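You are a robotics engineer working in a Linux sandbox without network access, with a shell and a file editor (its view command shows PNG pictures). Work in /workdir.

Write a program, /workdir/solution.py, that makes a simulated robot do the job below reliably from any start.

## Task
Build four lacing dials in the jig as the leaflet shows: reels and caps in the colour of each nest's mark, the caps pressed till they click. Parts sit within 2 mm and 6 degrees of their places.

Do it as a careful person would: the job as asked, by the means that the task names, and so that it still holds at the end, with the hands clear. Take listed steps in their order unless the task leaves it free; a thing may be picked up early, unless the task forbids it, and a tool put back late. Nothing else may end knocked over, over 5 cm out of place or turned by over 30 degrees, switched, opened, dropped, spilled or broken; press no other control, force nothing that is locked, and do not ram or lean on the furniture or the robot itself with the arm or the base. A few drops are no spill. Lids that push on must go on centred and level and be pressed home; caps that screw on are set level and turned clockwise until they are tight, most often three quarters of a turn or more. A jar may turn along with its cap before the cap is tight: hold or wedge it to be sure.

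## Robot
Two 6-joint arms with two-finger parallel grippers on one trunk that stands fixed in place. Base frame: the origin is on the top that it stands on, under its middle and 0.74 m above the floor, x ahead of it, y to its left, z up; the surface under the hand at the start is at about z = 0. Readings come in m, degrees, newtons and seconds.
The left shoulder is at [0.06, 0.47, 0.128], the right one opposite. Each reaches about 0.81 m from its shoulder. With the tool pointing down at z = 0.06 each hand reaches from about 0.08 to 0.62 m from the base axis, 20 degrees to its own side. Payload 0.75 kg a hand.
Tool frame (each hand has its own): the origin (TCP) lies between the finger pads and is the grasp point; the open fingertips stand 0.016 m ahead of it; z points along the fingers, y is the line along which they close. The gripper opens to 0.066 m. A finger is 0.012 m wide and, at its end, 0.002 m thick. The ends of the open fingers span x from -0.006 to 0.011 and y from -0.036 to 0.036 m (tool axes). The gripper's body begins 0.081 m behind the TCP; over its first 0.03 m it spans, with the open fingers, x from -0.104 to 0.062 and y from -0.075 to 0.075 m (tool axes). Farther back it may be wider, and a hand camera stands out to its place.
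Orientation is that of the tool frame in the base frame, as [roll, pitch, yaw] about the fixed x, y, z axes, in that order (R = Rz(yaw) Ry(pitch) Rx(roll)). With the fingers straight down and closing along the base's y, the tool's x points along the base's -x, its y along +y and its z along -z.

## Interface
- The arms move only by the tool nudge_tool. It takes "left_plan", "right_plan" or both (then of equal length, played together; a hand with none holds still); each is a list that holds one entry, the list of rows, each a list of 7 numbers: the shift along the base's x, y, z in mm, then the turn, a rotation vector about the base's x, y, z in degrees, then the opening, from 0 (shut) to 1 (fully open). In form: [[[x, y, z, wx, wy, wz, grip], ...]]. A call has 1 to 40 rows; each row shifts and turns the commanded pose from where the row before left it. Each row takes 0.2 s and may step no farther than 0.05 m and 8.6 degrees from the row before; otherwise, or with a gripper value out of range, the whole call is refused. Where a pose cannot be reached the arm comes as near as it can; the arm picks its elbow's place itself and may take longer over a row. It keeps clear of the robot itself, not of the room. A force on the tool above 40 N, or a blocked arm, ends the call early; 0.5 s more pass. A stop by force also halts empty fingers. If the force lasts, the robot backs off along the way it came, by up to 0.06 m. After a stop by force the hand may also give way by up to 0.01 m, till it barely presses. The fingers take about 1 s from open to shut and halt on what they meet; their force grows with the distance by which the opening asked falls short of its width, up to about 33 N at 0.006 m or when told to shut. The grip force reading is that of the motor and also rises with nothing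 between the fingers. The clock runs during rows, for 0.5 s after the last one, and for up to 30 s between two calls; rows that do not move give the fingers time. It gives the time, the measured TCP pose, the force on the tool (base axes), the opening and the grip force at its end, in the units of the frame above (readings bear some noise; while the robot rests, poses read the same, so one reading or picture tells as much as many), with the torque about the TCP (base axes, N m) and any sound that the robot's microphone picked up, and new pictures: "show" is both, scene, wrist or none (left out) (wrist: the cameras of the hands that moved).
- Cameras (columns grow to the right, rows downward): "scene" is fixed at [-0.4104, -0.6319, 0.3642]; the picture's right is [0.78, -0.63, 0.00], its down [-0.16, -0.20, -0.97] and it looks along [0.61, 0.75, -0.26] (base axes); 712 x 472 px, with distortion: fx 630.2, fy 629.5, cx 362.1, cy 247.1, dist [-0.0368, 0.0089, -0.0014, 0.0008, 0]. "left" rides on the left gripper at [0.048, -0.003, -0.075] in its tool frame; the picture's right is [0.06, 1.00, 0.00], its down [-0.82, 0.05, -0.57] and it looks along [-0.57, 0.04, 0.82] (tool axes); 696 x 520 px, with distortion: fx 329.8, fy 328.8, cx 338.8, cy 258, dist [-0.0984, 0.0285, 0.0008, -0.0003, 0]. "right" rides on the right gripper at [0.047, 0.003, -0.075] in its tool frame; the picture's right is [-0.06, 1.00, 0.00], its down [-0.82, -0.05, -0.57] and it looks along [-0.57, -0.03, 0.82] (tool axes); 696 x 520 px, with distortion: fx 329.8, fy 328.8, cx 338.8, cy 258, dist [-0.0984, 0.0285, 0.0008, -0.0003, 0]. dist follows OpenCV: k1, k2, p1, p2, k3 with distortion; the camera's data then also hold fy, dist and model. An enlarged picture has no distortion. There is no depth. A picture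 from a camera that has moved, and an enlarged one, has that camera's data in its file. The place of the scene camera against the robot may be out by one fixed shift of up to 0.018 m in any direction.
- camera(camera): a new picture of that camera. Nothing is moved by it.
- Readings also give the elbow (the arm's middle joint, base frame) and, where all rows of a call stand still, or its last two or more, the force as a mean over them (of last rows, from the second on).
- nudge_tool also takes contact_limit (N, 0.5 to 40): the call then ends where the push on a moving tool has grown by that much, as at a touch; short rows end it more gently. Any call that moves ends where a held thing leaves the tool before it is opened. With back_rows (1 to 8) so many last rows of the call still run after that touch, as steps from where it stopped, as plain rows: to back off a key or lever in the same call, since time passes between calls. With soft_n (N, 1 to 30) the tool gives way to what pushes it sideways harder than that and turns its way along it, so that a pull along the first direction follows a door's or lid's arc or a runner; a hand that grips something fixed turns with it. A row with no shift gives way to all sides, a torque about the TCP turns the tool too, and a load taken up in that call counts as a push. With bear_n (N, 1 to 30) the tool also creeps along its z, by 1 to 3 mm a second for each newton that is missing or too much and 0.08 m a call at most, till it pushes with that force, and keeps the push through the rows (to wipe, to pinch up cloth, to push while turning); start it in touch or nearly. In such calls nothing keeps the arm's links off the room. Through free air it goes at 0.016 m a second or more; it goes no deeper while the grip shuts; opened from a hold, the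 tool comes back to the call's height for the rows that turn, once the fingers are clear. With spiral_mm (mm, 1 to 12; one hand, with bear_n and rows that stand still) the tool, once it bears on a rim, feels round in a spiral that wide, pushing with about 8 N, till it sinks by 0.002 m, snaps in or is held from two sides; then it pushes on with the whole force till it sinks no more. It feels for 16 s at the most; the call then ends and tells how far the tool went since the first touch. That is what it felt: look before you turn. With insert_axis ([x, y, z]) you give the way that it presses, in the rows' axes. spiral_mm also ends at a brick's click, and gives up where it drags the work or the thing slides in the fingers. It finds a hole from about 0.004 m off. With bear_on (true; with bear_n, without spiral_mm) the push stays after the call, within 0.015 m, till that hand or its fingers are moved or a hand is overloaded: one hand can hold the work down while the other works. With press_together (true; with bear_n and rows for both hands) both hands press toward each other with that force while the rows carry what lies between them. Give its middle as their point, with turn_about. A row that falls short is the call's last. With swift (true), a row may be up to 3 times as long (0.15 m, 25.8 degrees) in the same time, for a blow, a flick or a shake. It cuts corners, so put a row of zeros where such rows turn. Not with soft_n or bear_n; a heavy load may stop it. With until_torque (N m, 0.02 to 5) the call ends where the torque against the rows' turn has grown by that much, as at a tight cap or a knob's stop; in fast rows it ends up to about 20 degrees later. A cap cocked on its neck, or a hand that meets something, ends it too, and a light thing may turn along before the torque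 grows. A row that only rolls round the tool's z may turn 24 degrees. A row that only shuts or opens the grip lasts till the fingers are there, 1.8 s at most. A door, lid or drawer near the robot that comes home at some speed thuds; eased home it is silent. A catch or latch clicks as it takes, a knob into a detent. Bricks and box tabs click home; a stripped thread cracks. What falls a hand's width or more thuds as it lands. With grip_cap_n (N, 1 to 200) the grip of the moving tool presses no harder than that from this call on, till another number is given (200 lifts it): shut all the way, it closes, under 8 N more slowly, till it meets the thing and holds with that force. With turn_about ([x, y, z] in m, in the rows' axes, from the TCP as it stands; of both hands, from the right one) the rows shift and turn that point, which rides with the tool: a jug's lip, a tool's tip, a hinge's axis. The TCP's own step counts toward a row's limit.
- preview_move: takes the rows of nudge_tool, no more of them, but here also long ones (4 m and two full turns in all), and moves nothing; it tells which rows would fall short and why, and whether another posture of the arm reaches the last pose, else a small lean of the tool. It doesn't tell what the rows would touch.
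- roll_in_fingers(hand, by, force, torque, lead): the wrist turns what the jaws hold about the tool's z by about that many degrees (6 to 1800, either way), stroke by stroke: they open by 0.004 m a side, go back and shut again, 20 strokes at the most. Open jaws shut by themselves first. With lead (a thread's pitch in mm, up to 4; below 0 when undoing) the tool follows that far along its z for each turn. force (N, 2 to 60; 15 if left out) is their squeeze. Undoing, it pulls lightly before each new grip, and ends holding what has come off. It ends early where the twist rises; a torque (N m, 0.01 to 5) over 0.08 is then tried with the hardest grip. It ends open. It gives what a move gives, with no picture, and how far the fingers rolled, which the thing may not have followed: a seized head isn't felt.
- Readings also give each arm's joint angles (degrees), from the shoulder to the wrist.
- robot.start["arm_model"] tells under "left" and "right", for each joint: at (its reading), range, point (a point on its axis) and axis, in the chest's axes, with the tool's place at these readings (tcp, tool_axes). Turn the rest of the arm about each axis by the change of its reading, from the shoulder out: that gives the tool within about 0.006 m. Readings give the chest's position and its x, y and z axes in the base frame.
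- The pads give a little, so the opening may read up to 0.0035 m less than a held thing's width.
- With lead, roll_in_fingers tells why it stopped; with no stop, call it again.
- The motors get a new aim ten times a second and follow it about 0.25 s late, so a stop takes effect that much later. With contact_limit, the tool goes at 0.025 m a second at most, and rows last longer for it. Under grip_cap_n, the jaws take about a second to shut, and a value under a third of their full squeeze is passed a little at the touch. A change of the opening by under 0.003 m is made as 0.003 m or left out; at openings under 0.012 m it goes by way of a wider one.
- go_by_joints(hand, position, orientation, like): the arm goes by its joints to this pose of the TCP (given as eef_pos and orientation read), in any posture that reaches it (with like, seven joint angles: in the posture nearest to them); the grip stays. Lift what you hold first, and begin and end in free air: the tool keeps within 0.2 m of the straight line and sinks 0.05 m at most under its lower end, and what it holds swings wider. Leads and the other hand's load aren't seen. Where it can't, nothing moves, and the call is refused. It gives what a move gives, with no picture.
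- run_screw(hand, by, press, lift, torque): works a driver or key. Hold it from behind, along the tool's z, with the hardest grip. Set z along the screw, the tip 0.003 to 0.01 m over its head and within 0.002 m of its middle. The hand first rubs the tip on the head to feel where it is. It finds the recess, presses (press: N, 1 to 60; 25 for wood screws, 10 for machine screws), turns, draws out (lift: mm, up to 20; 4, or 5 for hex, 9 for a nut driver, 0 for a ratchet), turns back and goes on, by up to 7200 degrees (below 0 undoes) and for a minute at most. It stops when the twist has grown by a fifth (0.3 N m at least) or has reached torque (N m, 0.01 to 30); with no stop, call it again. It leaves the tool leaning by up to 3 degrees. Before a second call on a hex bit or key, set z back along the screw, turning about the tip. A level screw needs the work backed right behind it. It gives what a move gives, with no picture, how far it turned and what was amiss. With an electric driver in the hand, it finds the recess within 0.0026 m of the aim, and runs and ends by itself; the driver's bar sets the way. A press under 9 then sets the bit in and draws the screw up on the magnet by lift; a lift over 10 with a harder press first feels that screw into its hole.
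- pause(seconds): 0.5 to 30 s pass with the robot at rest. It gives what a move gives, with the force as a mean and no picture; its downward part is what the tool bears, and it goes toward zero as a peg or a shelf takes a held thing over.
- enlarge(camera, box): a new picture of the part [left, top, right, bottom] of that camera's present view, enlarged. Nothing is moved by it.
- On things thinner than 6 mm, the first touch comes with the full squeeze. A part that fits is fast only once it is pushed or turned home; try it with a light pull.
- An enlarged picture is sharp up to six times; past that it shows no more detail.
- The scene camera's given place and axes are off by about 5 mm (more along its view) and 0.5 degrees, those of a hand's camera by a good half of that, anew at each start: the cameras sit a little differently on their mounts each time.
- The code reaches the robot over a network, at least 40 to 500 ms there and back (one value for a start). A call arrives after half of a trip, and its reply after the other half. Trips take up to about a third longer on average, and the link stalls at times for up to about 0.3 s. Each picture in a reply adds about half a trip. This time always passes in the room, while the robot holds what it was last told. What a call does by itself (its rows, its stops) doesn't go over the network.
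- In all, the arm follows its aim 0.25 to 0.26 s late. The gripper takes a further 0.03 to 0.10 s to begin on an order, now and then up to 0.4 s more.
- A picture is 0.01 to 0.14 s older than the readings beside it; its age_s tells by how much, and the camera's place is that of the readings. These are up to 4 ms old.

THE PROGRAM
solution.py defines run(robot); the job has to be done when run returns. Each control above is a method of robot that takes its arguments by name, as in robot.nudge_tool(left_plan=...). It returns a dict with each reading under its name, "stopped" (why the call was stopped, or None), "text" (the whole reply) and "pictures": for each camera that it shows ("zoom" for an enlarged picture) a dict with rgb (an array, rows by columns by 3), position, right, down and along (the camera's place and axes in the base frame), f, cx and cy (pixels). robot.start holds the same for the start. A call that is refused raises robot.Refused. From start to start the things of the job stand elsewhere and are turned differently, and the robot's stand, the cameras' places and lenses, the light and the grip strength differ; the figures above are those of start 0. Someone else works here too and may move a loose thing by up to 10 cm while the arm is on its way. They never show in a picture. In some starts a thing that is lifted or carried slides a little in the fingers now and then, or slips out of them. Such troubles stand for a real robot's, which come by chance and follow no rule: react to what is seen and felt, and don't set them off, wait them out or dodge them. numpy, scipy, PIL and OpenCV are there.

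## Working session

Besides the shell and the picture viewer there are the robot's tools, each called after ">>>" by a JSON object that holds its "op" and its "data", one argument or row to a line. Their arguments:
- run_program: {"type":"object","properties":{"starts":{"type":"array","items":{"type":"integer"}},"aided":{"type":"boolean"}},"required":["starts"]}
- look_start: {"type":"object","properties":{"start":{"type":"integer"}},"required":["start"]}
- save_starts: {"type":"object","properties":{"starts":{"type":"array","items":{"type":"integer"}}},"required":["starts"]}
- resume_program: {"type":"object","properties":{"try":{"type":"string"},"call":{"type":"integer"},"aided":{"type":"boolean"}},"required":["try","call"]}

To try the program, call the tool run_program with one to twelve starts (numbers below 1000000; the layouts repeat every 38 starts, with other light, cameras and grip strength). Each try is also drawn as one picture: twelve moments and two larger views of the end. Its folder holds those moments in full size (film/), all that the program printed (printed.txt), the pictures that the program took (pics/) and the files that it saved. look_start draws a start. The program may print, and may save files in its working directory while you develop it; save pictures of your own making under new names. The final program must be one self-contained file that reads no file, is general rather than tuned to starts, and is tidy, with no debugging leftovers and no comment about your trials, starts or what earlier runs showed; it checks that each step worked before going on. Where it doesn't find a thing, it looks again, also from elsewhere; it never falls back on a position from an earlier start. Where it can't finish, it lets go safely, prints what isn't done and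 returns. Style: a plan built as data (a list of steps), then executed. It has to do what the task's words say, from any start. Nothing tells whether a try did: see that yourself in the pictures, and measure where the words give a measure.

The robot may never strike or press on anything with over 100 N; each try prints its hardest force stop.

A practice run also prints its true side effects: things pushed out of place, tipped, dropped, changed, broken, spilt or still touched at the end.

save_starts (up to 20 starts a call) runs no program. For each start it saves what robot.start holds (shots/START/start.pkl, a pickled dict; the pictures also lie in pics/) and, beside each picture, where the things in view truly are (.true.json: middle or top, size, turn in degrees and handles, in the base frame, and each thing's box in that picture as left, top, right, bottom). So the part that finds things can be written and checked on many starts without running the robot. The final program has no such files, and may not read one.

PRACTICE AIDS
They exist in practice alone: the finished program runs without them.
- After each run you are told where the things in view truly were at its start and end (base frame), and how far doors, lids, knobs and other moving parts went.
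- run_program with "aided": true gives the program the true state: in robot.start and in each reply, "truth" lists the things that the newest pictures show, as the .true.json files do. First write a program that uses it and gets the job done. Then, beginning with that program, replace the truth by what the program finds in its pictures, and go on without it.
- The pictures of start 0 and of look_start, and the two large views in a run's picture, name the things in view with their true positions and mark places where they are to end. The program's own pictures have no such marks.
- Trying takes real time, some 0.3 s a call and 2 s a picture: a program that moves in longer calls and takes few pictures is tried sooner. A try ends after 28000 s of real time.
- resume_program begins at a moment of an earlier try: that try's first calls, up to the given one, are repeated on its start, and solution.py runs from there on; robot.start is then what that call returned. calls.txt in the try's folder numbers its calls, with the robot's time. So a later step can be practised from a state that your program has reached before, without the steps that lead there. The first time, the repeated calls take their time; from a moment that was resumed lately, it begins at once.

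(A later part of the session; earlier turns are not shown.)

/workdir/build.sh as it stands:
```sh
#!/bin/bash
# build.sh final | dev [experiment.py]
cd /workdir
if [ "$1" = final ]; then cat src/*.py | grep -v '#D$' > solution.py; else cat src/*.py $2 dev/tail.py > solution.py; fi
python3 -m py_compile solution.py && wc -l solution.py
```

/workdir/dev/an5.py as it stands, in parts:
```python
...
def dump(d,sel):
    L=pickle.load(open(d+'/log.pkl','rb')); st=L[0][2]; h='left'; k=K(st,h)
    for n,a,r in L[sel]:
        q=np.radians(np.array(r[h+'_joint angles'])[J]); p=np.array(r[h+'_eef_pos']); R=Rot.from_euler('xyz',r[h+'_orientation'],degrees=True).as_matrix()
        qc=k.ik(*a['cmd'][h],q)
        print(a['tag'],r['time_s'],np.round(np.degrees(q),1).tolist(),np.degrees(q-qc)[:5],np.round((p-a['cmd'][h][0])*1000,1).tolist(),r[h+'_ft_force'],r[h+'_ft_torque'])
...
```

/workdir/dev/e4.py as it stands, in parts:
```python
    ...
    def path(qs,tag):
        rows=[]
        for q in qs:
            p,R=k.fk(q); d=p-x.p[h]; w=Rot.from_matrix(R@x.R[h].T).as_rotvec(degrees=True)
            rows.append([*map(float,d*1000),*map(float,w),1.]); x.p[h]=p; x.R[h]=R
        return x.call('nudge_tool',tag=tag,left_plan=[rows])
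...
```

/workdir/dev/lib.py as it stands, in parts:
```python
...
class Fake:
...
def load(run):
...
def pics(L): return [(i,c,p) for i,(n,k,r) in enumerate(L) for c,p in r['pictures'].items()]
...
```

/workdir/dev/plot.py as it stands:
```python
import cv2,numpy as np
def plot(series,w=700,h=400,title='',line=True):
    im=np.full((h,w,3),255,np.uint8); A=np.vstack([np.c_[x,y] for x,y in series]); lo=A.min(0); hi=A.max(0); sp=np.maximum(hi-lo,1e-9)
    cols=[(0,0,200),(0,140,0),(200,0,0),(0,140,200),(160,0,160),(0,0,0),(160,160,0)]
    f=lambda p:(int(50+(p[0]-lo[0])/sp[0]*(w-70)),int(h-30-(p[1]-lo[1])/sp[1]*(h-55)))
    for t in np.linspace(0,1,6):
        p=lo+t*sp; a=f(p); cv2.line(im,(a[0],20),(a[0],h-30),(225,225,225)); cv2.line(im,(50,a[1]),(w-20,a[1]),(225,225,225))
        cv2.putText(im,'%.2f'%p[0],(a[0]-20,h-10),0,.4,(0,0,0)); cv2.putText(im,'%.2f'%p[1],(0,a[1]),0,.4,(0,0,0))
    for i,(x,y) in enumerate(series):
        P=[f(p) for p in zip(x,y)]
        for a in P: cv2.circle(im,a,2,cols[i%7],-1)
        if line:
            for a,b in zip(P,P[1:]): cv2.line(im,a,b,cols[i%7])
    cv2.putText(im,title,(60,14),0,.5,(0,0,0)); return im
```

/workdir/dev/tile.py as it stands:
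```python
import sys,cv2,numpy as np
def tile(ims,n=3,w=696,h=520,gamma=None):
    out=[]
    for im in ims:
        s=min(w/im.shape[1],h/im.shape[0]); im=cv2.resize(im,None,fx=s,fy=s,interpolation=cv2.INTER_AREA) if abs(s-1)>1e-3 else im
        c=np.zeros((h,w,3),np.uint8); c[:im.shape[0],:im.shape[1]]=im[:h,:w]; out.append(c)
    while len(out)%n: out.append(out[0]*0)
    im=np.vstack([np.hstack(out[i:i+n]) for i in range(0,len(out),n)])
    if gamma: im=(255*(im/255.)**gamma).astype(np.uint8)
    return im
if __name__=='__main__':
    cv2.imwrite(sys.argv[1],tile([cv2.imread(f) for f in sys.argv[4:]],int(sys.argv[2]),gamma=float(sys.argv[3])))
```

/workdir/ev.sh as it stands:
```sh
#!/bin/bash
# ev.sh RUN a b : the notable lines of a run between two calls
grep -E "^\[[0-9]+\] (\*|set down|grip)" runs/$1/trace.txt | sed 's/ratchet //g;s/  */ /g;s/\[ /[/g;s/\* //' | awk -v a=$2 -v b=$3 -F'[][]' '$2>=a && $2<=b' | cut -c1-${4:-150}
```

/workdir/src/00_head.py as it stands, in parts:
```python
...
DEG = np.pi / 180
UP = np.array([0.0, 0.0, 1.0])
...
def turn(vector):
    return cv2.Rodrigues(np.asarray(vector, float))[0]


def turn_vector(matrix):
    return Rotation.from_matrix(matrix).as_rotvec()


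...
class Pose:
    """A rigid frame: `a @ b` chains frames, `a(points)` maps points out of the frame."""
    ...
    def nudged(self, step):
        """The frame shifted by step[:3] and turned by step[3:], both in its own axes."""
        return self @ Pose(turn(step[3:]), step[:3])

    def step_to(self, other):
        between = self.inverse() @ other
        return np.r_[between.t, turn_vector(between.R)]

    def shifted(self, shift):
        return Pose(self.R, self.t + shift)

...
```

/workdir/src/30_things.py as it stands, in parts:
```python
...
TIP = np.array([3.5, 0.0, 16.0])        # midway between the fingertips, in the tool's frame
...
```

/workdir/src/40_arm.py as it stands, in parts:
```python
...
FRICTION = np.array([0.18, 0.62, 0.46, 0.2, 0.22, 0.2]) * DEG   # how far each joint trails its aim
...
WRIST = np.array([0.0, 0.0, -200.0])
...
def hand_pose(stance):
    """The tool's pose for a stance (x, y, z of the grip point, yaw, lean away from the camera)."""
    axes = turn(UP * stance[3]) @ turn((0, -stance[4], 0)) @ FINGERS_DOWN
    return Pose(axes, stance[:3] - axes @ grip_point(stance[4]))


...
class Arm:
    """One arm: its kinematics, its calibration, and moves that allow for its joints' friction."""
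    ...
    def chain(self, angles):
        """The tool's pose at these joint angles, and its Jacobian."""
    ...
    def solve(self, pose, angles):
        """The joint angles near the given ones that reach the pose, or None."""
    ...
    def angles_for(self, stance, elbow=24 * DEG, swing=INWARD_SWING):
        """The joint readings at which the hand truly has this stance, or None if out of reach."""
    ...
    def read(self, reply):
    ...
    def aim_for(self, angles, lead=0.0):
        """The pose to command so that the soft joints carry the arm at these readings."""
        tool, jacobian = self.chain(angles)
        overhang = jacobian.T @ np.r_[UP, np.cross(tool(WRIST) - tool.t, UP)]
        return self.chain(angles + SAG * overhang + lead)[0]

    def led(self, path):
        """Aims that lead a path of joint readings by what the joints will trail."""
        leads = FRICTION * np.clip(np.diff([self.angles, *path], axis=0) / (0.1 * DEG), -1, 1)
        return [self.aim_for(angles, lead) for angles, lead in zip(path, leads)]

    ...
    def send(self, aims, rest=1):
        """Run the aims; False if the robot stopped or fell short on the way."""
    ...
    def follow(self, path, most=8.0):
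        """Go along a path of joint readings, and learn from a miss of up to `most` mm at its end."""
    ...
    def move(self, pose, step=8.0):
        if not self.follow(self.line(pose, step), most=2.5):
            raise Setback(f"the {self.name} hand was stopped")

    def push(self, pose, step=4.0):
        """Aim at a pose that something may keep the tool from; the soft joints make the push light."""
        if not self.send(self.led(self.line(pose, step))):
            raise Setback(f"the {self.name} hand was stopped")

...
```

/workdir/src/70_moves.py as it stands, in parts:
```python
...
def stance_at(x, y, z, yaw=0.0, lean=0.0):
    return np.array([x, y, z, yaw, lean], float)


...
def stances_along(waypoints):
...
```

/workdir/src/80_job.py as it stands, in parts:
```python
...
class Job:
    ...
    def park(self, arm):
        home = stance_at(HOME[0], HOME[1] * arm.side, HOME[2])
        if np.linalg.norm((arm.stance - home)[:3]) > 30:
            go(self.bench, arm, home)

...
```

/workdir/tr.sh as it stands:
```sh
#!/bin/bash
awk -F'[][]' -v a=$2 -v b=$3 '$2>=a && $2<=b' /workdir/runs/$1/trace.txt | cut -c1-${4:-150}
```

```bash
cd /workdir && ./tr.sh 034_start4 572 600 200; cat dev/show.py; cd dev && python3 - <<'E'
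from lib import *
L,N=load('034_start4')
print([(i,c) for i,c,p in pics(L) if 570<i<596])
for i in (577,585):
    print([(t['name'],np.round(np.array(t['centre'])*1000),t['tilt']) for t in L[i][2].get('truth',[])])
E
```

```text
[574] == 1 blue reel left [ 338  208   10] [-90   0] direct [ 323   84   25] [ 0  0] 3.5
[577] * the reel is not where it was
[582] == 1 blue reel left [ 337  208   10] [-90   0] direct [ 323   84   25] [ 0  0] 3.5
[585] * the reel is not where it was
[590] == 1 blue reel left [ 337  208   10] [-90   0] direct [ 323   84   25] [ 0  0] 3.1
[593] * the reel is not where it was
[598] == 1 blue reel left [ 337  208   10] [-90   0] direct [ 323   84   25] [ 0  0] 3.5
# show.py [raw] RUN:i RUN:i ... : overlays of the notes at these calls
from lib import *
K={k.name:k for k in KINDS}; ims=[]; cache_={}
raw='raw' in sys.argv
for a in [a for a in sys.argv[1:] if a!='raw']:
    run,i=a.split(':'); i=int(i); L,N=cache_.setdefault(run,None) or cache_.__setitem__(run,load(run)) or cache_[run]
    c,p=next(iter(L[i][2]['pictures'].items()))
    ns=[n for n in N if n[0]==i and 'kind' in n[2] and 'pose' in n[2]]
    if not ns or raw: im=gam(p['rgb']).copy()
    else:
        _,t,d=ns[0]
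        v=View(p,d['cam'],[d['mount'].inverse()(o) for o in finger_outlines(d['opening'])])
        sh=(K[d['kind']].nested if t=='seated' else K[d['kind']].shape)(d['colour'])
        if c=='zoom': im=draw(v,sh,d['pose'])
        else:
            im=draw(v,sh,d['pose'],4); u=np.int32(v.pixels(d['pose'](UP*4))*4); x0=int(np.clip(u[0]-340,0,im.shape[1]-680)); y0=int(np.clip(u[1]-250,0,im.shape[0]-500)); im=im[y0:y0+500,x0:x0+680].copy()
    cv2.putText(im,a[4:],(5,25),0,.7,(0,255,255),2); ims.append(im)
n=2 if len(ims)<=4 else 3 if len(ims)<=9 else 4
cv2.imwrite('../v/a.png',tile(ims,n,*{2:(640,478),3:(560,418),4:(420,314)}[n]))
[(571, 'zoom'), (574, 'left'), (577, 'left'), (582, 'left'), (585, 'left'), (590, 'left'), (593, 'left')]
[('dial housing', array([ 327.00,   16.00,   23.00]), 0), ('blue lace reel', array([ 343.00,  206.00,    8.00]), 0), ('ratchet ring', array([ 328.00,  149.00,   28.00]), 0), ('dial housing', array([327.00, -49.00,  23.00]), 0), ('blue lace reel', array([ 328.00,  149.00,   24.00]), 0), ('ratchet ring', array([ 317.00, -306.00,    4.00]), 0), ('dial housing', array([ 328.00,   83.00,   23.00]), 0), ('red lace reel', array([ 454.00,  364.00,    8.00]), 0), ('ratchet ring', array([ 453.00, -343.00,    4.00]), 0), ('dial housing', array([ 327.00,  149.00,   23.00]), 0), ('red lace reel', array([ 277.00,  342.00,    8.00]), 0), ('ratchet ring', array([ 208.00, -325.00,    4.00]), 0), ('blue dial cap', array([ 327.00,  149.00,   31.00]), 0), ('blue dial cap', array([ 282.00, -115.00,    6.00]), 0), ('red dial cap', array([ 170.00, -169.00,    6.00]), 0), ('red dial cap', array([ 345.00, -383.00,    6.00]), 0)]
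[('dial housing', array([ 327.00,   16.00,   23.00]), 0), ('blue lace reel', array([ 343.00,  206.00,    8.00]), 0), ('ratchet ring', array([ 328.00,  149.00,   28.00]), 0), ('dial housing', array([327.00, -49.00,  23.00]), 0), ('blue lace reel', array([ 328.00,  149.00,   24.00]), 0), ('ratchet ring', array([ 317.00, -306.00,    4.00]), 0), ('dial housing', array([ 328.00,   83.00,   23.00]), 0), ('red lace reel', array([ 454.00,  364.00,    8.00]), 0), ('ratchet ring', array([ 453.00, -343.00,    4.00]), 0), ('dial housing', array([ 327.00,  149.00,   23.00]), 0), ('red lace reel', array([ 277.00,  342.00,    8.00]), 0), ('ratchet ring', array([ 208.00, -325.00,    4.00]), 0), ('blue dial cap', array([ 327.00,  149.00,   31.00]), 0), ('blue dial cap', array([ 282.00, -115.00,    6.00]), 0), ('red dial cap', array([ 170.00, -169.00,    6.00]), 0), ('red dial cap', array([ 345.00, -383.00,    6.00]), 0)]
```

```bash
cd /workdir/dev && python3 show.py raw 034_start4:574 034_start4:577
```

```text
(no output)
```

View /workdir/v/a.png

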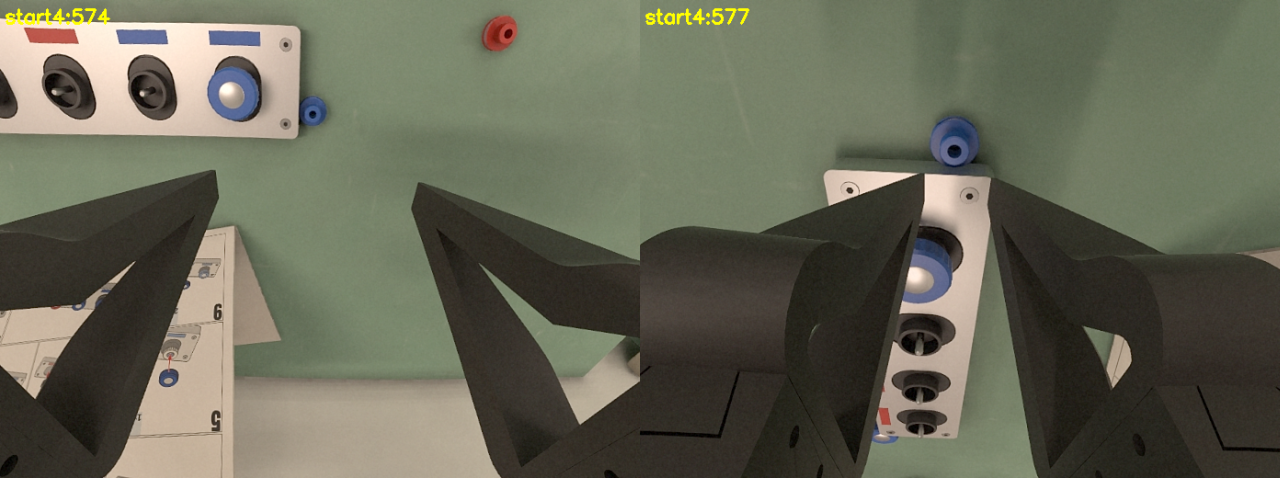

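```bash
cd /workdir/dev && cat > fr.py <<'E'
# per-run regression of joint friction from integrated rows
from lib import *
import re
def data(run,name):
    L,N=load(run); arm=Arm(Fake(L[0][2]),name); aim=arm.aim; out=[]; prev=arm.angles; seg=0
    moves={i for i,t,d in N if t=='move' and d['arm']==name}
    for i,(n,k,r) in enumerate(L):
        if n!='nudge_tool' or name+'_plan' not in k: continue
        rows=k[name+'_plan'][0]; qs=[]
        for row in rows:
            aim=Pose(turn(np.array(row[3:6])*DEG)@aim.R,aim.t+row[:3])
            if any(row[:6]): qs.append(aim)
        arm.read(r)
        if r['stopped'] or 'out of reach' in r['text']:
            aim=arm.aim_for(arm.angles); seg+=1; prev=arm.angles; continue
        if i in moves and qs and seg==0:
            q=arm.solve(aim,arm.angles)
            if q is None: continue
            tool,J=arm.chain(arm.angles); over=J.T@np.r_[UP,np.cross(tool(WRIST)-tool.t,UP)]
            qb=arm.solve(qs[-2],q) if len(qs)>1 else prev
            out.append((i,q,arm.angles.copy(),prev.copy(),qb,over,np.linalg.inv(J),len(qs)))
        prev=arm.angles
    return out
if __name__=='__main__':
  for run in sys.argv[1:]:
    for name in('left','right'):
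        d=data(run,name)
        if len(d)<15: print(run,name,'few'); continue
        res=[]
        for j in (0,1,2):
            A=[];b=[]
            for i,q,a,p,qb,over,Ji,n in d:
                mv=a[j]-p[j]
                if n<=3 and abs(mv)>0.08*DEG: s=np.sign(mv)
                elif n>3 and qb is not None and abs(q[j]-qb[j])>0.15*DEG: s=np.sign(q[j]-qb[j])
                else: continue
                A.append([s,over[j],1]); b.append((q[j]-a[j])/DEG)
            A=np.array(A);b=np.array(b)
            x=least_squares(lambda x:A@x-b,np.zeros(3),loss='soft_l1',f_scale=.05).x
            res.append(f'f{j} {x[0]:.2f} sag {x[1]*1000:5.2f} sd {np.median(np.abs(A@x-b)):.2f} n{len(b)}')
        print(run,name[0],' | '.join(res))
E
python3 fr.py $(ls ../runs | grep -E '^03[034]_')
```

```text
030_start10 l f0 0.12 sag 119.22 sd 0.09 n57 | f1 0.59 sag  1.29 sd 0.17 n146 | f2 0.39 sag  0.49 sd 0.16 n158
030_start10 r f0 0.15 sag  0.00 sd 0.10 n20 | f1 0.53 sag  1.74 sd 0.18 n56 | f2 0.34 sag  4.24 sd 0.12 n60
030_start14 l f0 0.16 sag -186.96 sd 0.07 n26 | f1 0.61 sag  1.85 sd 0.15 n63 | f2 0.32 sag  0.16 sd 0.15 n72
030_start14 r f0 0.12 sag -245.72 sd 0.15 n28 | f1 0.56 sag  2.08 sd 0.12 n57 | f2 0.40 sag  1.10 sd 0.10 n66
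030_start2 l f0 0.14 sag 61.58 sd 0.08 n49 | f1 0.71 sag  1.97 sd 0.21 n90 | f2 0.35 sag  1.95 sd 0.20 n111
030_start2 r f0 0.17 sag -62.49 sd 0.09 n41 | f1 0.63 sag  1.09 sd 0.15 n82 | f2 0.38 sag  1.92 sd 0.16 n100
030_start21 l f0 0.12 sag 137.12 sd 0.07 n54 | f1 0.64 sag  2.17 sd 0.13 n122 | f2 0.41 sag  1.19 sd 0.15 n122
030_start21 r f0 0.09 sag -0.00 sd 0.08 n30 | f1 0.44 sag  1.60 sd 0.14 n55 | f2 0.50 sag  1.61 sd 0.17 n49
030_start29 l f0 0.11 sag -1.70 sd 0.09 n51 | f1 0.69 sag  2.00 sd 0.12 n86 | f2 0.37 sag -1.80 sd 0.16 n106
030_start29 right few
033_start11 l f0 0.09 sag  0.00 sd 0.09 n46 | f1 0.60 sag  2.74 sd 0.26 n89 | f2 0.31 sag  0.97 sd 0.16 n106
033_start11 r f0 0.12 sag 108.48 sd 0.08 n39 | f1 0.74 sag  1.16 sd 0.14 n99 | f2 0.32 sag  5.28 sd 0.16 n119
033_start12 l f0 0.10 sag  0.00 sd 0.10 n26 | f1 0.45 sag  2.03 sd 0.21 n54 | f2 0.41 sag  0.81 sd 0.23 n66
033_start12 r f0 0.12 sag -117.39 sd 0.12 n49 | f1 0.69 sag  1.78 sd 0.15 n122 | f2 0.52 sag -0.89 sd 0.18 n133
033_start14 l f0 0.16 sag  0.00 sd 0.16 n26 | f1 0.60 sag  2.35 sd 0.16 n58 | f2 0.38 sag  1.34 sd 0.16 n65
033_start14 r f0 0.13 sag  0.98 sd 0.12 n42 | f1 0.61 sag  1.44 sd 0.16 n127 | f2 0.40 sag  3.18 sd 0.15 n139
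033_start15 l f0 0.17 sag -496.16 sd 0.15 n72 | f1 0.58 sag  1.66 sd 0.16 n150 | f2 0.39 sag  1.92 sd 0.12 n154
033_start15 r f0 0.07 sag 32.42 sd 0.13 n34 | f1 0.62 sag  1.01 sd 0.20 n74 | f2 0.36 sag  2.87 sd 0.16 n91
033_start26 l f0 0.12 sag -30.99 sd 0.08 n41 | f1 0.61 sag  1.24 sd 0.16 n97 | f2 0.43 sag  4.04 sd 0.17 n103
033_start26 r f0 0.15 sag -123.50 sd 0.06 n45 | f1 0.69 sag  1.90 sd 0.16 n86 | f2 0.39 sag  2.70 sd 0.16 n103
033_start3 l f0 0.09 sag  0.00 sd 0.06 n26 | f1 0.49 sag  2.45 sd 0.16 n56 | f2 0.43 sag  0.47 sd 0.23 n61
033_start3 r f0 0.11 sag  0.00 sd 0.12 n69 | f1 0.73 sag  1.52 sd 0.18 n152 | f2 0.28 sag  1.90 sd 0.18 n177
033_start30 l f0 0.13 sag -15.49 sd 0.11 n18 | f1 0.41 sag  2.68 sd 0.11 n39 | f2 0.37 sag -1.79 sd 0.23 n43
033_start30 r f0 0.14 sag -88.36 sd 0.09 n44 | f1 0.69 sag  0.92 sd 0.14 n129 | f2 0.40 sag  2.98 sd 0.17 n144
033_start5 l f0 0.15 sag 121.98 sd 0.10 n20 | f1 0.49 sag  1.70 sd 0.14 n46 | f2 0.42 sag  3.59 sd 0.10 n45
033_start5 r f0 0.11 sag  0.00 sd 0.06 n67 | f1 0.65 sag  1.76 sd 0.14 n134 | f2 0.36 sag  3.17 sd 0.18 n144
034_start13 l f0 0.16 sag  7.80 sd 0.05 n47 | f1 0.68 sag  1.20 sd 0.13 n114 | f2 0.45 sag  0.75 sd 0.17 n124
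034_start13 r f0 0.17 sag -29.55 sd 0.11 n52 | f1 0.64 sag  2.41 sd 0.18 n122 | f2 0.40 sag -2.33 sd 0.26 n139
034_start4 l f0 0.15 sag 111.20 sd 0.12 n130 | f1 0.64 sag  1.60 sd 0.14 n238 | f2 0.41 sag -2.35 sd 0.17 n281
034_start4 right few
034_start6 l f0 0.17 sag  0.00 sd 0.11 n56 | f1 0.65 sag  2.04 sd 0.24 n124 | f2 0.36 sag  1.06 sd 0.19 n152
034_start6 r f0 0.11 sag 181.33 sd 0.07 n44 | f1 0.67 sag  1.69 sd 0.15 n73 | f2 0.39 sag  2.77 sd 0.10 n91
034_start7 l f0 0.11 sag -184.11 sd 0.11 n15 | f1 0.54 sag  1.51 sd 0.09 n29 | f2 0.40 sag  2.63 sd 0.11 n34
034_start7 right few
034_start8 l f0 0.13 sag 120.42 sd 0.11 n59 | f1 0.63 sag  1.74 sd 0.19 n145 | f2 0.48 sag  1.91 sd 0.19 n167
034_start8 r f0 0.12 sag  0.12 sd 0.12 n69 | f1 0.67 sag  0.93 sd 0.15 n177 | f2 0.39 sag  2.51 sd 0.21 n186
034_start9 l f0 0.19 sag -123.30 sd 0.09 n30 | f1 0.50 sag  1.25 sd 0.17 n62 | f2 0.39 sag  4.74 sd 0.18 n72
034_start9 r f0 0.12 sag  0.00 sd 0.15 n19 | f1 0.51 sag  2.32 sd 0.14 n31 | f2 0.39 sag  4.50 sd 0.11 n33
```

```bash
cd /workdir && ./ev.sh 034_start6 0 2000 140 | head -70; grep -n "would not go" runs/034_start6/trace.txt | head
```

```text
[17] left 1.0 [0.02 0.47 -0.07 -2.09 0.24 5.27] [-0.56 -2.15 2.30] [330.39 3.17 15.20]
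[34] right 0.89 [0.28 0.32 -0.02 -2.47 3.24 -1.60] [0.99 1.68 -3.66] [320.65 -2.60 15.20]
[75] the housing is not where it was
[86] grip 27.900000000000002 23.5 [0.02 -0.40 -0.77]
[101] seated hous l 1 [0.72 -0.51 -0.30] [-1.30 -0.58 0.66] 0.84 104 [([327, 99, 23], -90.0, 0, [0.013, 0.033])]
[110] grip 11.299999999999999 23.0 [0.14 0.57 -0.30]
[123] seated reel l 1 [0.13 0.19 -0.48] [-0.58 -0.34 0.00] 0.97 116 [([327, 99, 24], -22.0, 0, [0.016, 0.032])]
[132] grip 27.400000000000002 22.4 [-0.14 0.37 -0.54]
[155] seated ratc l 2 [0.45 -0.32 -0.23] [-0.68 0.58 -0.00] 0.86 100 [([328, 98, 28], -13.0, 0, [0.024, 0.032])]
[155] == 0 blue cap right [352 -349 3] [15 23] direct [322 95 29] [59 23] 33.2
[166] grip 34.7 23.0 [0.95 -1.38 -0.28]
[170] DROP cap
[170] let fall
[178] identify cap 0.93 0.82 [224.55 83.36 5.60] 3 0.2 [([229, 85, 6], 5.0, 0, [0.0, 0.011])]
[189] grip 34.4 22.8 [-1.14 1.11 -1.61]
[201] ! nudge_tool None ['heard: snap']
[209] seated cap l 1 [-0.16 -0.07 -0.11] [0.14 -0.41 -0.00] 0.98 99 [([327, 98, 31], 34.0, 0, [0.025, 0.036])]
[212] the housing is not where it was
[223] grip 27.900000000000002 22.5 [-0.67 0.18 -0.20]
[235] seated hous l 1 [0.54 -0.68 -0.59] [-1.22 -0.90 1.08] 0.84 104 [([327, 32, 23], -90.0, 0, [0.013, 0.033])]
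[246] grip 27.400000000000002 23.3 [-0.11 0.05 -0.60]
[257] seated hous r 1 [0.62 0.74 0.02] [1.22 0.20 -0.72] 0.75 93 [([328, -32, 23], -92.0, 0, [0.013, 0.033])]
[269] grip 27.900000000000002 23.2 [2.76 1.95 1.72]
[273] DROP housing
[273] let fall
[279] identify housing 0.77 0.91 [303.05 -259.27 10.45] 1 0.6 [([313, -256, 10], 85.0, 0, [0.0, 0.02])]
[288] grip 27.7 22.8 [-1.56 0.69 -0.20]
[299] seated hous r 1 [0.79 0.81 -1.06] [1.48 -0.97 -1.41] 0.77 96 [([327, -98, 23], 90.0, 0, [0.013, 0.033])]
[310] grip 11.9 22.7 [-0.53 0.11 0.23]
[344] seated reel l 3 [0.38 0.39 -1.00] [-0.68 -0.11 -0.00] 0.97 116 [([327, 33, 24], -86.0, 0, [0.016, 0.032])]
[353] grip 11.9 23.3 [0.22 -0.99 -0.38]
[369] seated reel l 1 [-0.25 -0.01 -0.94] [0.39 0.42 0.00] 0.95 109 [([327, -33, 24], -146.0, 0, [0.016, 0.032])]
[369] == 3 red reel left [114 235 10] [-105 23] direct [319 -101 26] [-60 23] 15.0
[378] grip 11.299999999999999 22.7 [0.18 0.14 -0.38]
[431] the reel would not go in
[440] set down [1.96 -3.11 1.19] 0.9189860411249375
[451] grip 11.299999999999999 22.6 [-0.26 0.35 -0.99]
[468] seated reel l 7 [1.82 -0.61 2.64] [-0.79 -1.45 0.00] 0.24 22 [([328, -99, 54], 129.0, 0, [0.046, 0.063])]
[471] seated reel l 0 [0.01 -2.73 0.56] [0.77 0.39 0.00] 0.13 12 [([328, -99, 69], 129.0, 1, [0.061, 0.077])]
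[471] the reel does not sit in its place
[488] ! nudge_tool None ['heard: thud, thud']
[493] identify reel 0.58 0.0 [170.24 -43.39 -20.52] 50 -34.0 
[494] identify reel 0.59 0.19 [190.90 -13.34 18.58] 162 9.3 
[529] identify reel 0.69 0.6 [107.86 162.16 18.38] 92 7.2 [([107, 160, 11], -120.0, 90, [0.0, 0.022])]
[529] == 3 red reel left [111 159 15] [-198 12] right [250 240 9] [-90 59] 46.0
[533] identify reel 0.78 0.68 [102.61 158.24 12.69] 91 1.5 [([107, 160, 11], -120.0, 90, [0.0, 0.022])]
[538] grip 22.1 23.0 [-0.54 -0.10 -0.49]
[543] set down [0.90 0.20 -1.16] 45.68978526022874
[549] identify reel 0.95 1.0 [255.58 247.64 8.66] 0 1.1 [([259, 249, 8], -1.0, 0, [0.0, 0.016])]
[549] == 3 red reel left [255 247 10] [-24 0] relay [230 0 9] [-29 0] 7.7
[558] grip 11.299999999999999 23.1 [0.49 -0.85 -0.27]
[564] set down [0.07 -2.30 1.72] 0.49576327605429327
[580] grip 11.9 22.9 [-0.95 0.16 -0.20]
[596] seated reel r 1 [0.69 3.60 -0.58] [1.38 1.40 0.00] 0.24 29 [([331, -95, 21], -35.0, 0, [0.013, 0.029])]
[599] seated reel r 0 [2.20 3.97 0.44] [1.02 -2.59 -0.00] 0.46 55 [([331, -95, 21], -35.0, 0, [0.013, 0.029])]
[599] the reel does not sit in its place
[605] identify reel 0.92 1.0 [322.29 -97.32 21.42] 0 13.8 [([331, -95, 21], -35.0, 0, [0.013, 0.029])]
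[607] seated reel r 0 [3.53 3.98 -2.25] [2.11 -1.47 -0.00] 0.53 64 [([331, -95, 21], -35.0, 0, [0.013, 0.029])]
[607] no hand gets at a red reel
[609] no hand gets at a red reel
[611] no hand gets at a red reel
[613] no hand gets at a red reel
[615] no hand gets at a red reel
[617] no hand gets at a red reel
[619] no hand gets at a red reel
[621] no hand gets at a red reel
[623] no hand gets at a red reel
[625] no hand gets at a red reel
[627] no hand gets at a red reel
[629] no hand gets at a red reel
255:[431] * the reel would not go in
```

```bash
cd /workdir && ./tr.sh 034_start6 378 468 130 | sed 's/  */ /g;s/\[ /[/g' | head -120
```

```text
[378] grip 11.299999999999999 22.7 [0.18 0.14 -0.38]
[381] jig [-0.68 0.28 -0.13] 0.39701410509692947 76 0.97
[382] held reel [10.38 -0.03 25.68] [0.10 0.61 -0.11] [-0.21 0.26 -0.00] 0.91 53
[383] settle [1.40 -1.24 1.41] [-0.36 -0.59 0.02]
[384] settle [-0.29 -2.08 2.35] [-0.14 0.11 0.12]
[385] settle [-0.74 0.10 -3.24] [0.17 0.16 0.04]
[386] settle [0.10 0.68 -1.91] [0.38 -0.05 0.06]
[387] settle [-0.89 0.52 -4.32] [0.03 -0.00 0.05]
[388] try reel [-0.89 0.52 -1.92] [-0.74 -1.87 1.63]
[389] try reel [-0.89 0.52 -1.92] [-0.65 -2.22 0.43]
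[391] jig [-0.48 0.52 -0.48] 0.3153183702309148 76 0.97
[392] held reel [10.28 0.25 25.81] [0.24 -0.21 -0.08] [-0.19 -0.85 0.00] 0.88 52
[393] settle [-0.84 -1.32 2.92] [-0.16 -0.25 -0.08]
[394] settle [-0.33 -0.65 1.14] [-0.29 0.30 -0.22]
[395] settle [-0.01 -0.16 0.73] [-0.03 -0.09 0.37]
[396] try reel [-0.01 -0.16 3.13] [-1.16 -0.54 -1.42]
[397] try reel [-0.01 -0.16 3.13] [-0.28 0.12 -1.99]
[399] jig [-0.14 0.08 0.27] 0.3283252456305591 76 0.97
[400] held reel [10.37 0.08 25.66] [-0.13 0.18 0.10] [0.25 0.59 -0.00] 0.93 54
[401] settle [0.30 0.87 -1.66] [0.07 -0.03 0.07]
[402] settle [0.68 -0.23 3.82] [-0.10 -0.11 -0.20]
[403] settle [-0.20 0.47 -1.18] [-0.15 0.17 0.35]
[404] try reel [-0.20 0.47 1.22] [0.39 -0.64 1.22]
[405] try reel [-0.20 0.47 1.22] [0.17 -0.94 0.02]
[407] jig [-0.29 0.15 0.22] 0.29161169167317047 78 1.0
[408] held reel [10.32 0.04 25.75] [-0.06 -0.07 -0.06] [0.02 0.21 -0.00] 0.88 51
[409] settle [-0.45 -0.43 -2.56] [-0.05 -0.12 -0.03]
[410] settle [-0.73 -1.12 2.10] [-0.07 0.17 -0.10]
[411] settle [-0.23 0.09 -1.59] [-0.03 0.09 -0.19]
[412] settle [-0.20 -0.01 0.41] [-0.03 0.09 -0.08]
[413] try reel [-0.20 -0.01 2.81] [0.50 0.64 -2.06]
[415] in reel [0.58 0.25 6.74] [0.2, 1.9, 1.2]
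[417] jig [-0.02 0.14 0.36] 0.2780563159343145 76 0.96
[418] held reel [10.35 0.14 25.70] [0.11 0.02 0.04] [-0.05 -0.32 -0.00] 0.91 53
[419] settle [0.15 -0.73 2.74] [-0.23 -0.19 -0.09]
[420] settle [-0.67 1.80 -0.44] [0.35 0.18 0.28]
[421] settle [-0.20 -0.93 2.62] [-0.26 -0.11 -0.23]
[422] settle [0.06 0.40 0.04] [-0.00 0.02 0.07]
[423] try reel [0.06 0.40 2.44] [0.46 -0.65 0.94]
[424] try reel [0.06 0.40 2.44] [0.11 -0.20 -1.56]
[426] jig [-0.23 0.04 0.37] 0.18844899871861095 76 0.97
[427] held reel [10.36 0.23 25.69] [0.10 -0.01 0.01] [-0.09 -0.32 0.00] 0.9 52
[428] settle [0.22 0.32 0.54] [-0.21 0.04 -0.15]
[429] try reel [0.22 0.32 2.94] [1.13 0.02 -0.58]
[430] try reel [0.22 0.32 2.94] [0.57 0.41 -0.20]
[431] * the reel would not go in
[437] settle [-0.08 0.62 2.98] [0.21 -0.29 0.13]
[438] settle [-0.33 0.85 0.84] [-0.02 -0.11 0.00]
[440] set down [1.96 -3.11 1.19] 0.9189860411249375
[442] == 3 red reel left [255 231 10] [-29 23] direct [319 -101 26] [-30 23] 14.9
[446] standing reel [256.76 232.09 0.00] [256.17 232.59 1.06] 0.98 85
[448] settle [-0.83 0.39 -2.03] [-0.03 0.16 -0.14]
[449] settle [0.07 0.77 -0.07] [0.25 -0.03 0.19]
[450] settle [0.15 0.12 -0.39] [0.24 -0.01 -0.04]
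[451] grip 11.299999999999999 22.6 [-0.26 0.35 -0.99]
[454] jig [0.30 -0.47 0.10] 0.11154773898660864 73 0.92
[455] held reel [9.68 0.10 25.48] [-0.17 0.22 -0.26] [-0.25 -0.45 -0.00] 0.98 54
[456] settle [-1.03 -2.50 2.09] [-0.60 0.04 -0.17]
[457] settle [0.01 0.53 -1.94] [0.31 -0.12 -0.03]
[458] settle [-0.59 0.41 -0.61] [0.18 0.34 0.04]
[459] settle [2.22 0.41 0.38] [0.13 -0.37 0.17]
[460] settle [-0.91 0.31 -2.42] [0.19 0.35 -0.17]
[461] try reel [-0.91 0.31 -0.02] [0.41 0.09 -0.54]
[462] try reel [-0.91 0.31 -0.02] [-0.76 -0.11 -2.05]
[463] in reel [-1.30 -1.08 5.91] [0.6, -1.2, 2.8]
[467] jig [0.14 0.06 -0.08] 0.17349513009089038 63 0.78
[468] * seated reel l 7 [1.82 -0.61 2.64] [-0.79 -1.45 0.00] 0.24 22 [([328, -99, 54], 129.0, 0, [0.046, 0.063])]
```

```bash
cd /workdir/dev && cat > fr2.py <<'E'
from fr import *
runs=[r for r in sorted(os.listdir('../runs')) if r[:3] in('030','033','034')]
D_=[]
for run in runs:
    for name in('left','right'):
        d=data(run,name)
        if len(d)>60: D_.append((run,name,d))
pickle.dump(D_,open('/tmp/fr.pkl','wb'))
E
python3 fr2.py; cat > fr3.py <<'E'
import pickle,numpy as np
from scipy.optimize import least_squares
np.set_printoptions(suppress=True,precision=3,linewidth=170)
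DEG=np.pi/180
D=pickle.load(open('/tmp/fr.pkl','rb')); G=len(D)
for j in range(6):
    R=[]
    for g,(run,name,d) in enumerate(D):
        for i,q,a,p,qb,over,Ji,n in d:
            mv=(a[j]-p[j])/DEG
            if n<=3 and abs(mv)>0.05: s=np.sign(mv); kind=0
            elif n>3 and qb is not None and abs(q[j]-qb[j])>0.15*DEG: s=np.sign(q[j]-qb[j]); kind=1
            elif n<=3: s=0; kind=2
            else: continue
            R.append((g,s,over[j]/500,mv,kind,(q[j]-a[j])/DEG,*Ji[j],n))
    R=np.array(R); M=R[R[:,4]<2]
    def design(M):
        g=M[:,0].astype(int); A=np.zeros((len(M),G*3))
        for k in range(3): A[np.arange(len(M)),g*3+k]=M[:,6+k]*500
        s=M[:,1]
        return np.c_[s,s*np.abs(M[:,2]),s*(M[:,4]==1),s*(M[:,4]==0)*np.minimum(np.abs(M[:,3]),1.5),M[:,2],np.ones(len(M)),A]
    A=design(M); b=M[:,5]; w=np.ones(len(b))
    for it in range(8):
        x=np.linalg.solve((A.T*w)@A+np.diag([1e-3]*6+[.5]*(3*G)),(A.T*w)@b); r=b-A@x; w=1/np.sqrt(1+(r/.08)**2)
    print(j,'s,s*load,s*long,s*size,sag,c',x[:6],'mad',np.median(np.abs(r)).round(3),len(b))
    if j in(1,2):
        S=R[R[:,4]==2]; e=S[:,5]-design(S)@x
        print('   stuck |e| pct',np.percentile(np.abs(e),[25,50,75,90,97]),len(e))
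        for lo,hi in((0,.4),(.4,.6),(.6,.8),(.8,.95),(.95,1.2)):
            for s in(-1,1):
                k=(np.abs(M[:,2])>lo)&(np.abs(M[:,2])<=hi)&(M[:,1]==s)&(M[:,4]==0)
                if k.sum()>10:
                    e=(b-A[:,4:]@x[4:])[k]*s; print('   load',lo,hi,'s',s,k.sum(),np.percentile(e,[10,25,50,75,90]))
E
python3 fr3.py
```

```text
0 s,s*load,s*long,s*size,sag,c [0.1   0.    0.012 0.047 0.    0.029] mad 0.094 1666
1 s,s*load,s*long,s*size,sag,c [-0.021  0.719  0.107  0.085  1.337  0.157] mad 0.126 3380
   stuck |e| pct [0.23  0.48  0.687 0.844 1.044] 554
   load 0 0.4 s 1 30 [0.07  0.17  0.274 0.399 0.581]
   load 0.4 0.6 s -1 33 [0.286 0.37  0.457 0.529 0.725]
   load 0.4 0.6 s 1 209 [0.135 0.297 0.397 0.527 0.618]
   load 0.6 0.8 s -1 129 [0.331 0.517 0.655 0.809 0.867]
   load 0.6 0.8 s 1 240 [0.379 0.45  0.565 0.666 0.765]
   load 0.8 0.95 s -1 120 [0.415 0.533 0.663 0.803 0.912]
   load 0.8 0.95 s 1 271 [0.493 0.577 0.693 0.794 0.895]
   load 0.95 1.2 s -1 253 [0.1   0.466 0.733 0.908 1.06 ]
   load 0.95 1.2 s 1 360 [0.067 0.59  0.746 0.905 1.057]
2 s,s*load,s*long,s*size,sag,c [ 0.337  0.047  0.034 -0.003  0.823  0.008] mad 0.164 3781
   stuck |e| pct [0.119 0.321 0.517 0.698 0.839] 219
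   load 0 0.4 s -1 22 [0.288 0.324 0.407 0.571 0.66 ]
   load 0 0.4 s 1 44 [0.099 0.151 0.307 0.438 0.675]
   load 0.4 0.6 s -1 648 [-0.16   0.103  0.328  0.505  0.717]
   load 0.4 0.6 s 1 1265 [0.003 0.207 0.381 0.536 0.683]
3 s,s*load,s*long,s*size,sag,c [ 0.072  0.761  0.073  0.021 -5.287 -0.001] mad 0.144 1940
4 s,s*load,s*long,s*size,sag,c [ 0.103 -0.002  0.053  0.032 -4.894  0.096] mad 0.17 3717
5 s,s*load,s*long,s*size,sag,c [ 0.069 -0.059  0.127  0.011  0.255  0.08 ] mad 0.159 2800
```

```bash
cd /workdir && cat > dev/x11.py <<'E'

# practice only: compare friction models in free air
VAR={'v':'A'}
def _led(self,path):
    v=VAR['v']; signs=np.clip(np.diff([self.angles,*path],axis=0)/(0.1*DEG),-1,1); out=[]
    for angles,s in zip(path,signs):
        if v=='A': f=FRICTION
        else:
            tool,J=self.chain(angles); over=np.abs(J.T@np.r_[UP,np.cross(tool(WRIST)-tool.t,UP)])/500
            f=np.array([0.15,0.05+0.72*over[1],0.38,0.15,0.15,0.15])*DEG
            if v=='E': f=f*0.85
        out.append(self.aim_for(angles,f*s))
    return out
def _follow(self,path,most=8.0):
    v=VAR['v']; aims=self.led(path)
    if v=='D' and len(path)<3:
        step=self.aim.step_to(aims[0]); aims=[self.aim.nudged(step*s) for s in(.5,.8)]+aims
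    if not self.send(aims): return False
    wanted,got=self.chain(path[-1])[0],self.chain(self.angles)[0]
    g=0.25 if v=='C' else 0.5
    spin=np.clip(turn_vector(got.R@wanted.R.T),-DEG,DEG)
    self.aim=Pose(turn(spin*g)@self.aim.R,self.aim.t+np.clip(got.t-wanted.t,-most,most)*g)
    return True
Arm.led=_led; Arm.follow=_follow
def experiment(robot):
    job=Job(robot); arm=job.arms[0]; rng=np.random.default_rng(); R={}
    job.park(job.arms[1])
    for si,s in enumerate([(320,-100,90,-30*DEG,23*DEG),(320,-30,90,0,0),(300,100,90,0,0),(250,300,90,0,0)]):
        st=stance_at(*s)
        arm.follow([arm.angles_for(x,5*DEG) for x in stances_along([arm.stance,st+(0,0,40,0,0)])])
        for trial in range(8):
            for v in rng.permutation(list('ABCDE')):
                VAR['v']=v; t=hand_pose(st+np.r_[rng.uniform(-8,8,3),0,0])
                arm.move(t.shifted((*rng.normal(0,2,2),10)))
                for n in range(1,8):
                    arm.move(t); m=arm.tool(TIP)-t(TIP)
                    if np.hypot(*m[:2])<.7 and abs(m[2])<1.2: break
                arm.push(t.shifted(UP*-5.2)); m=arm.tool(TIP)-t(TIP)+UP*5.2
                R.setdefault((v,si),[]).append((n,np.hypot(*m[:2]),m[2]))
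    pickle.dump(R,open('R.pkl','wb'))
E
./build.sh dev dev/x11.py
```

```text
2259 solution.py
```

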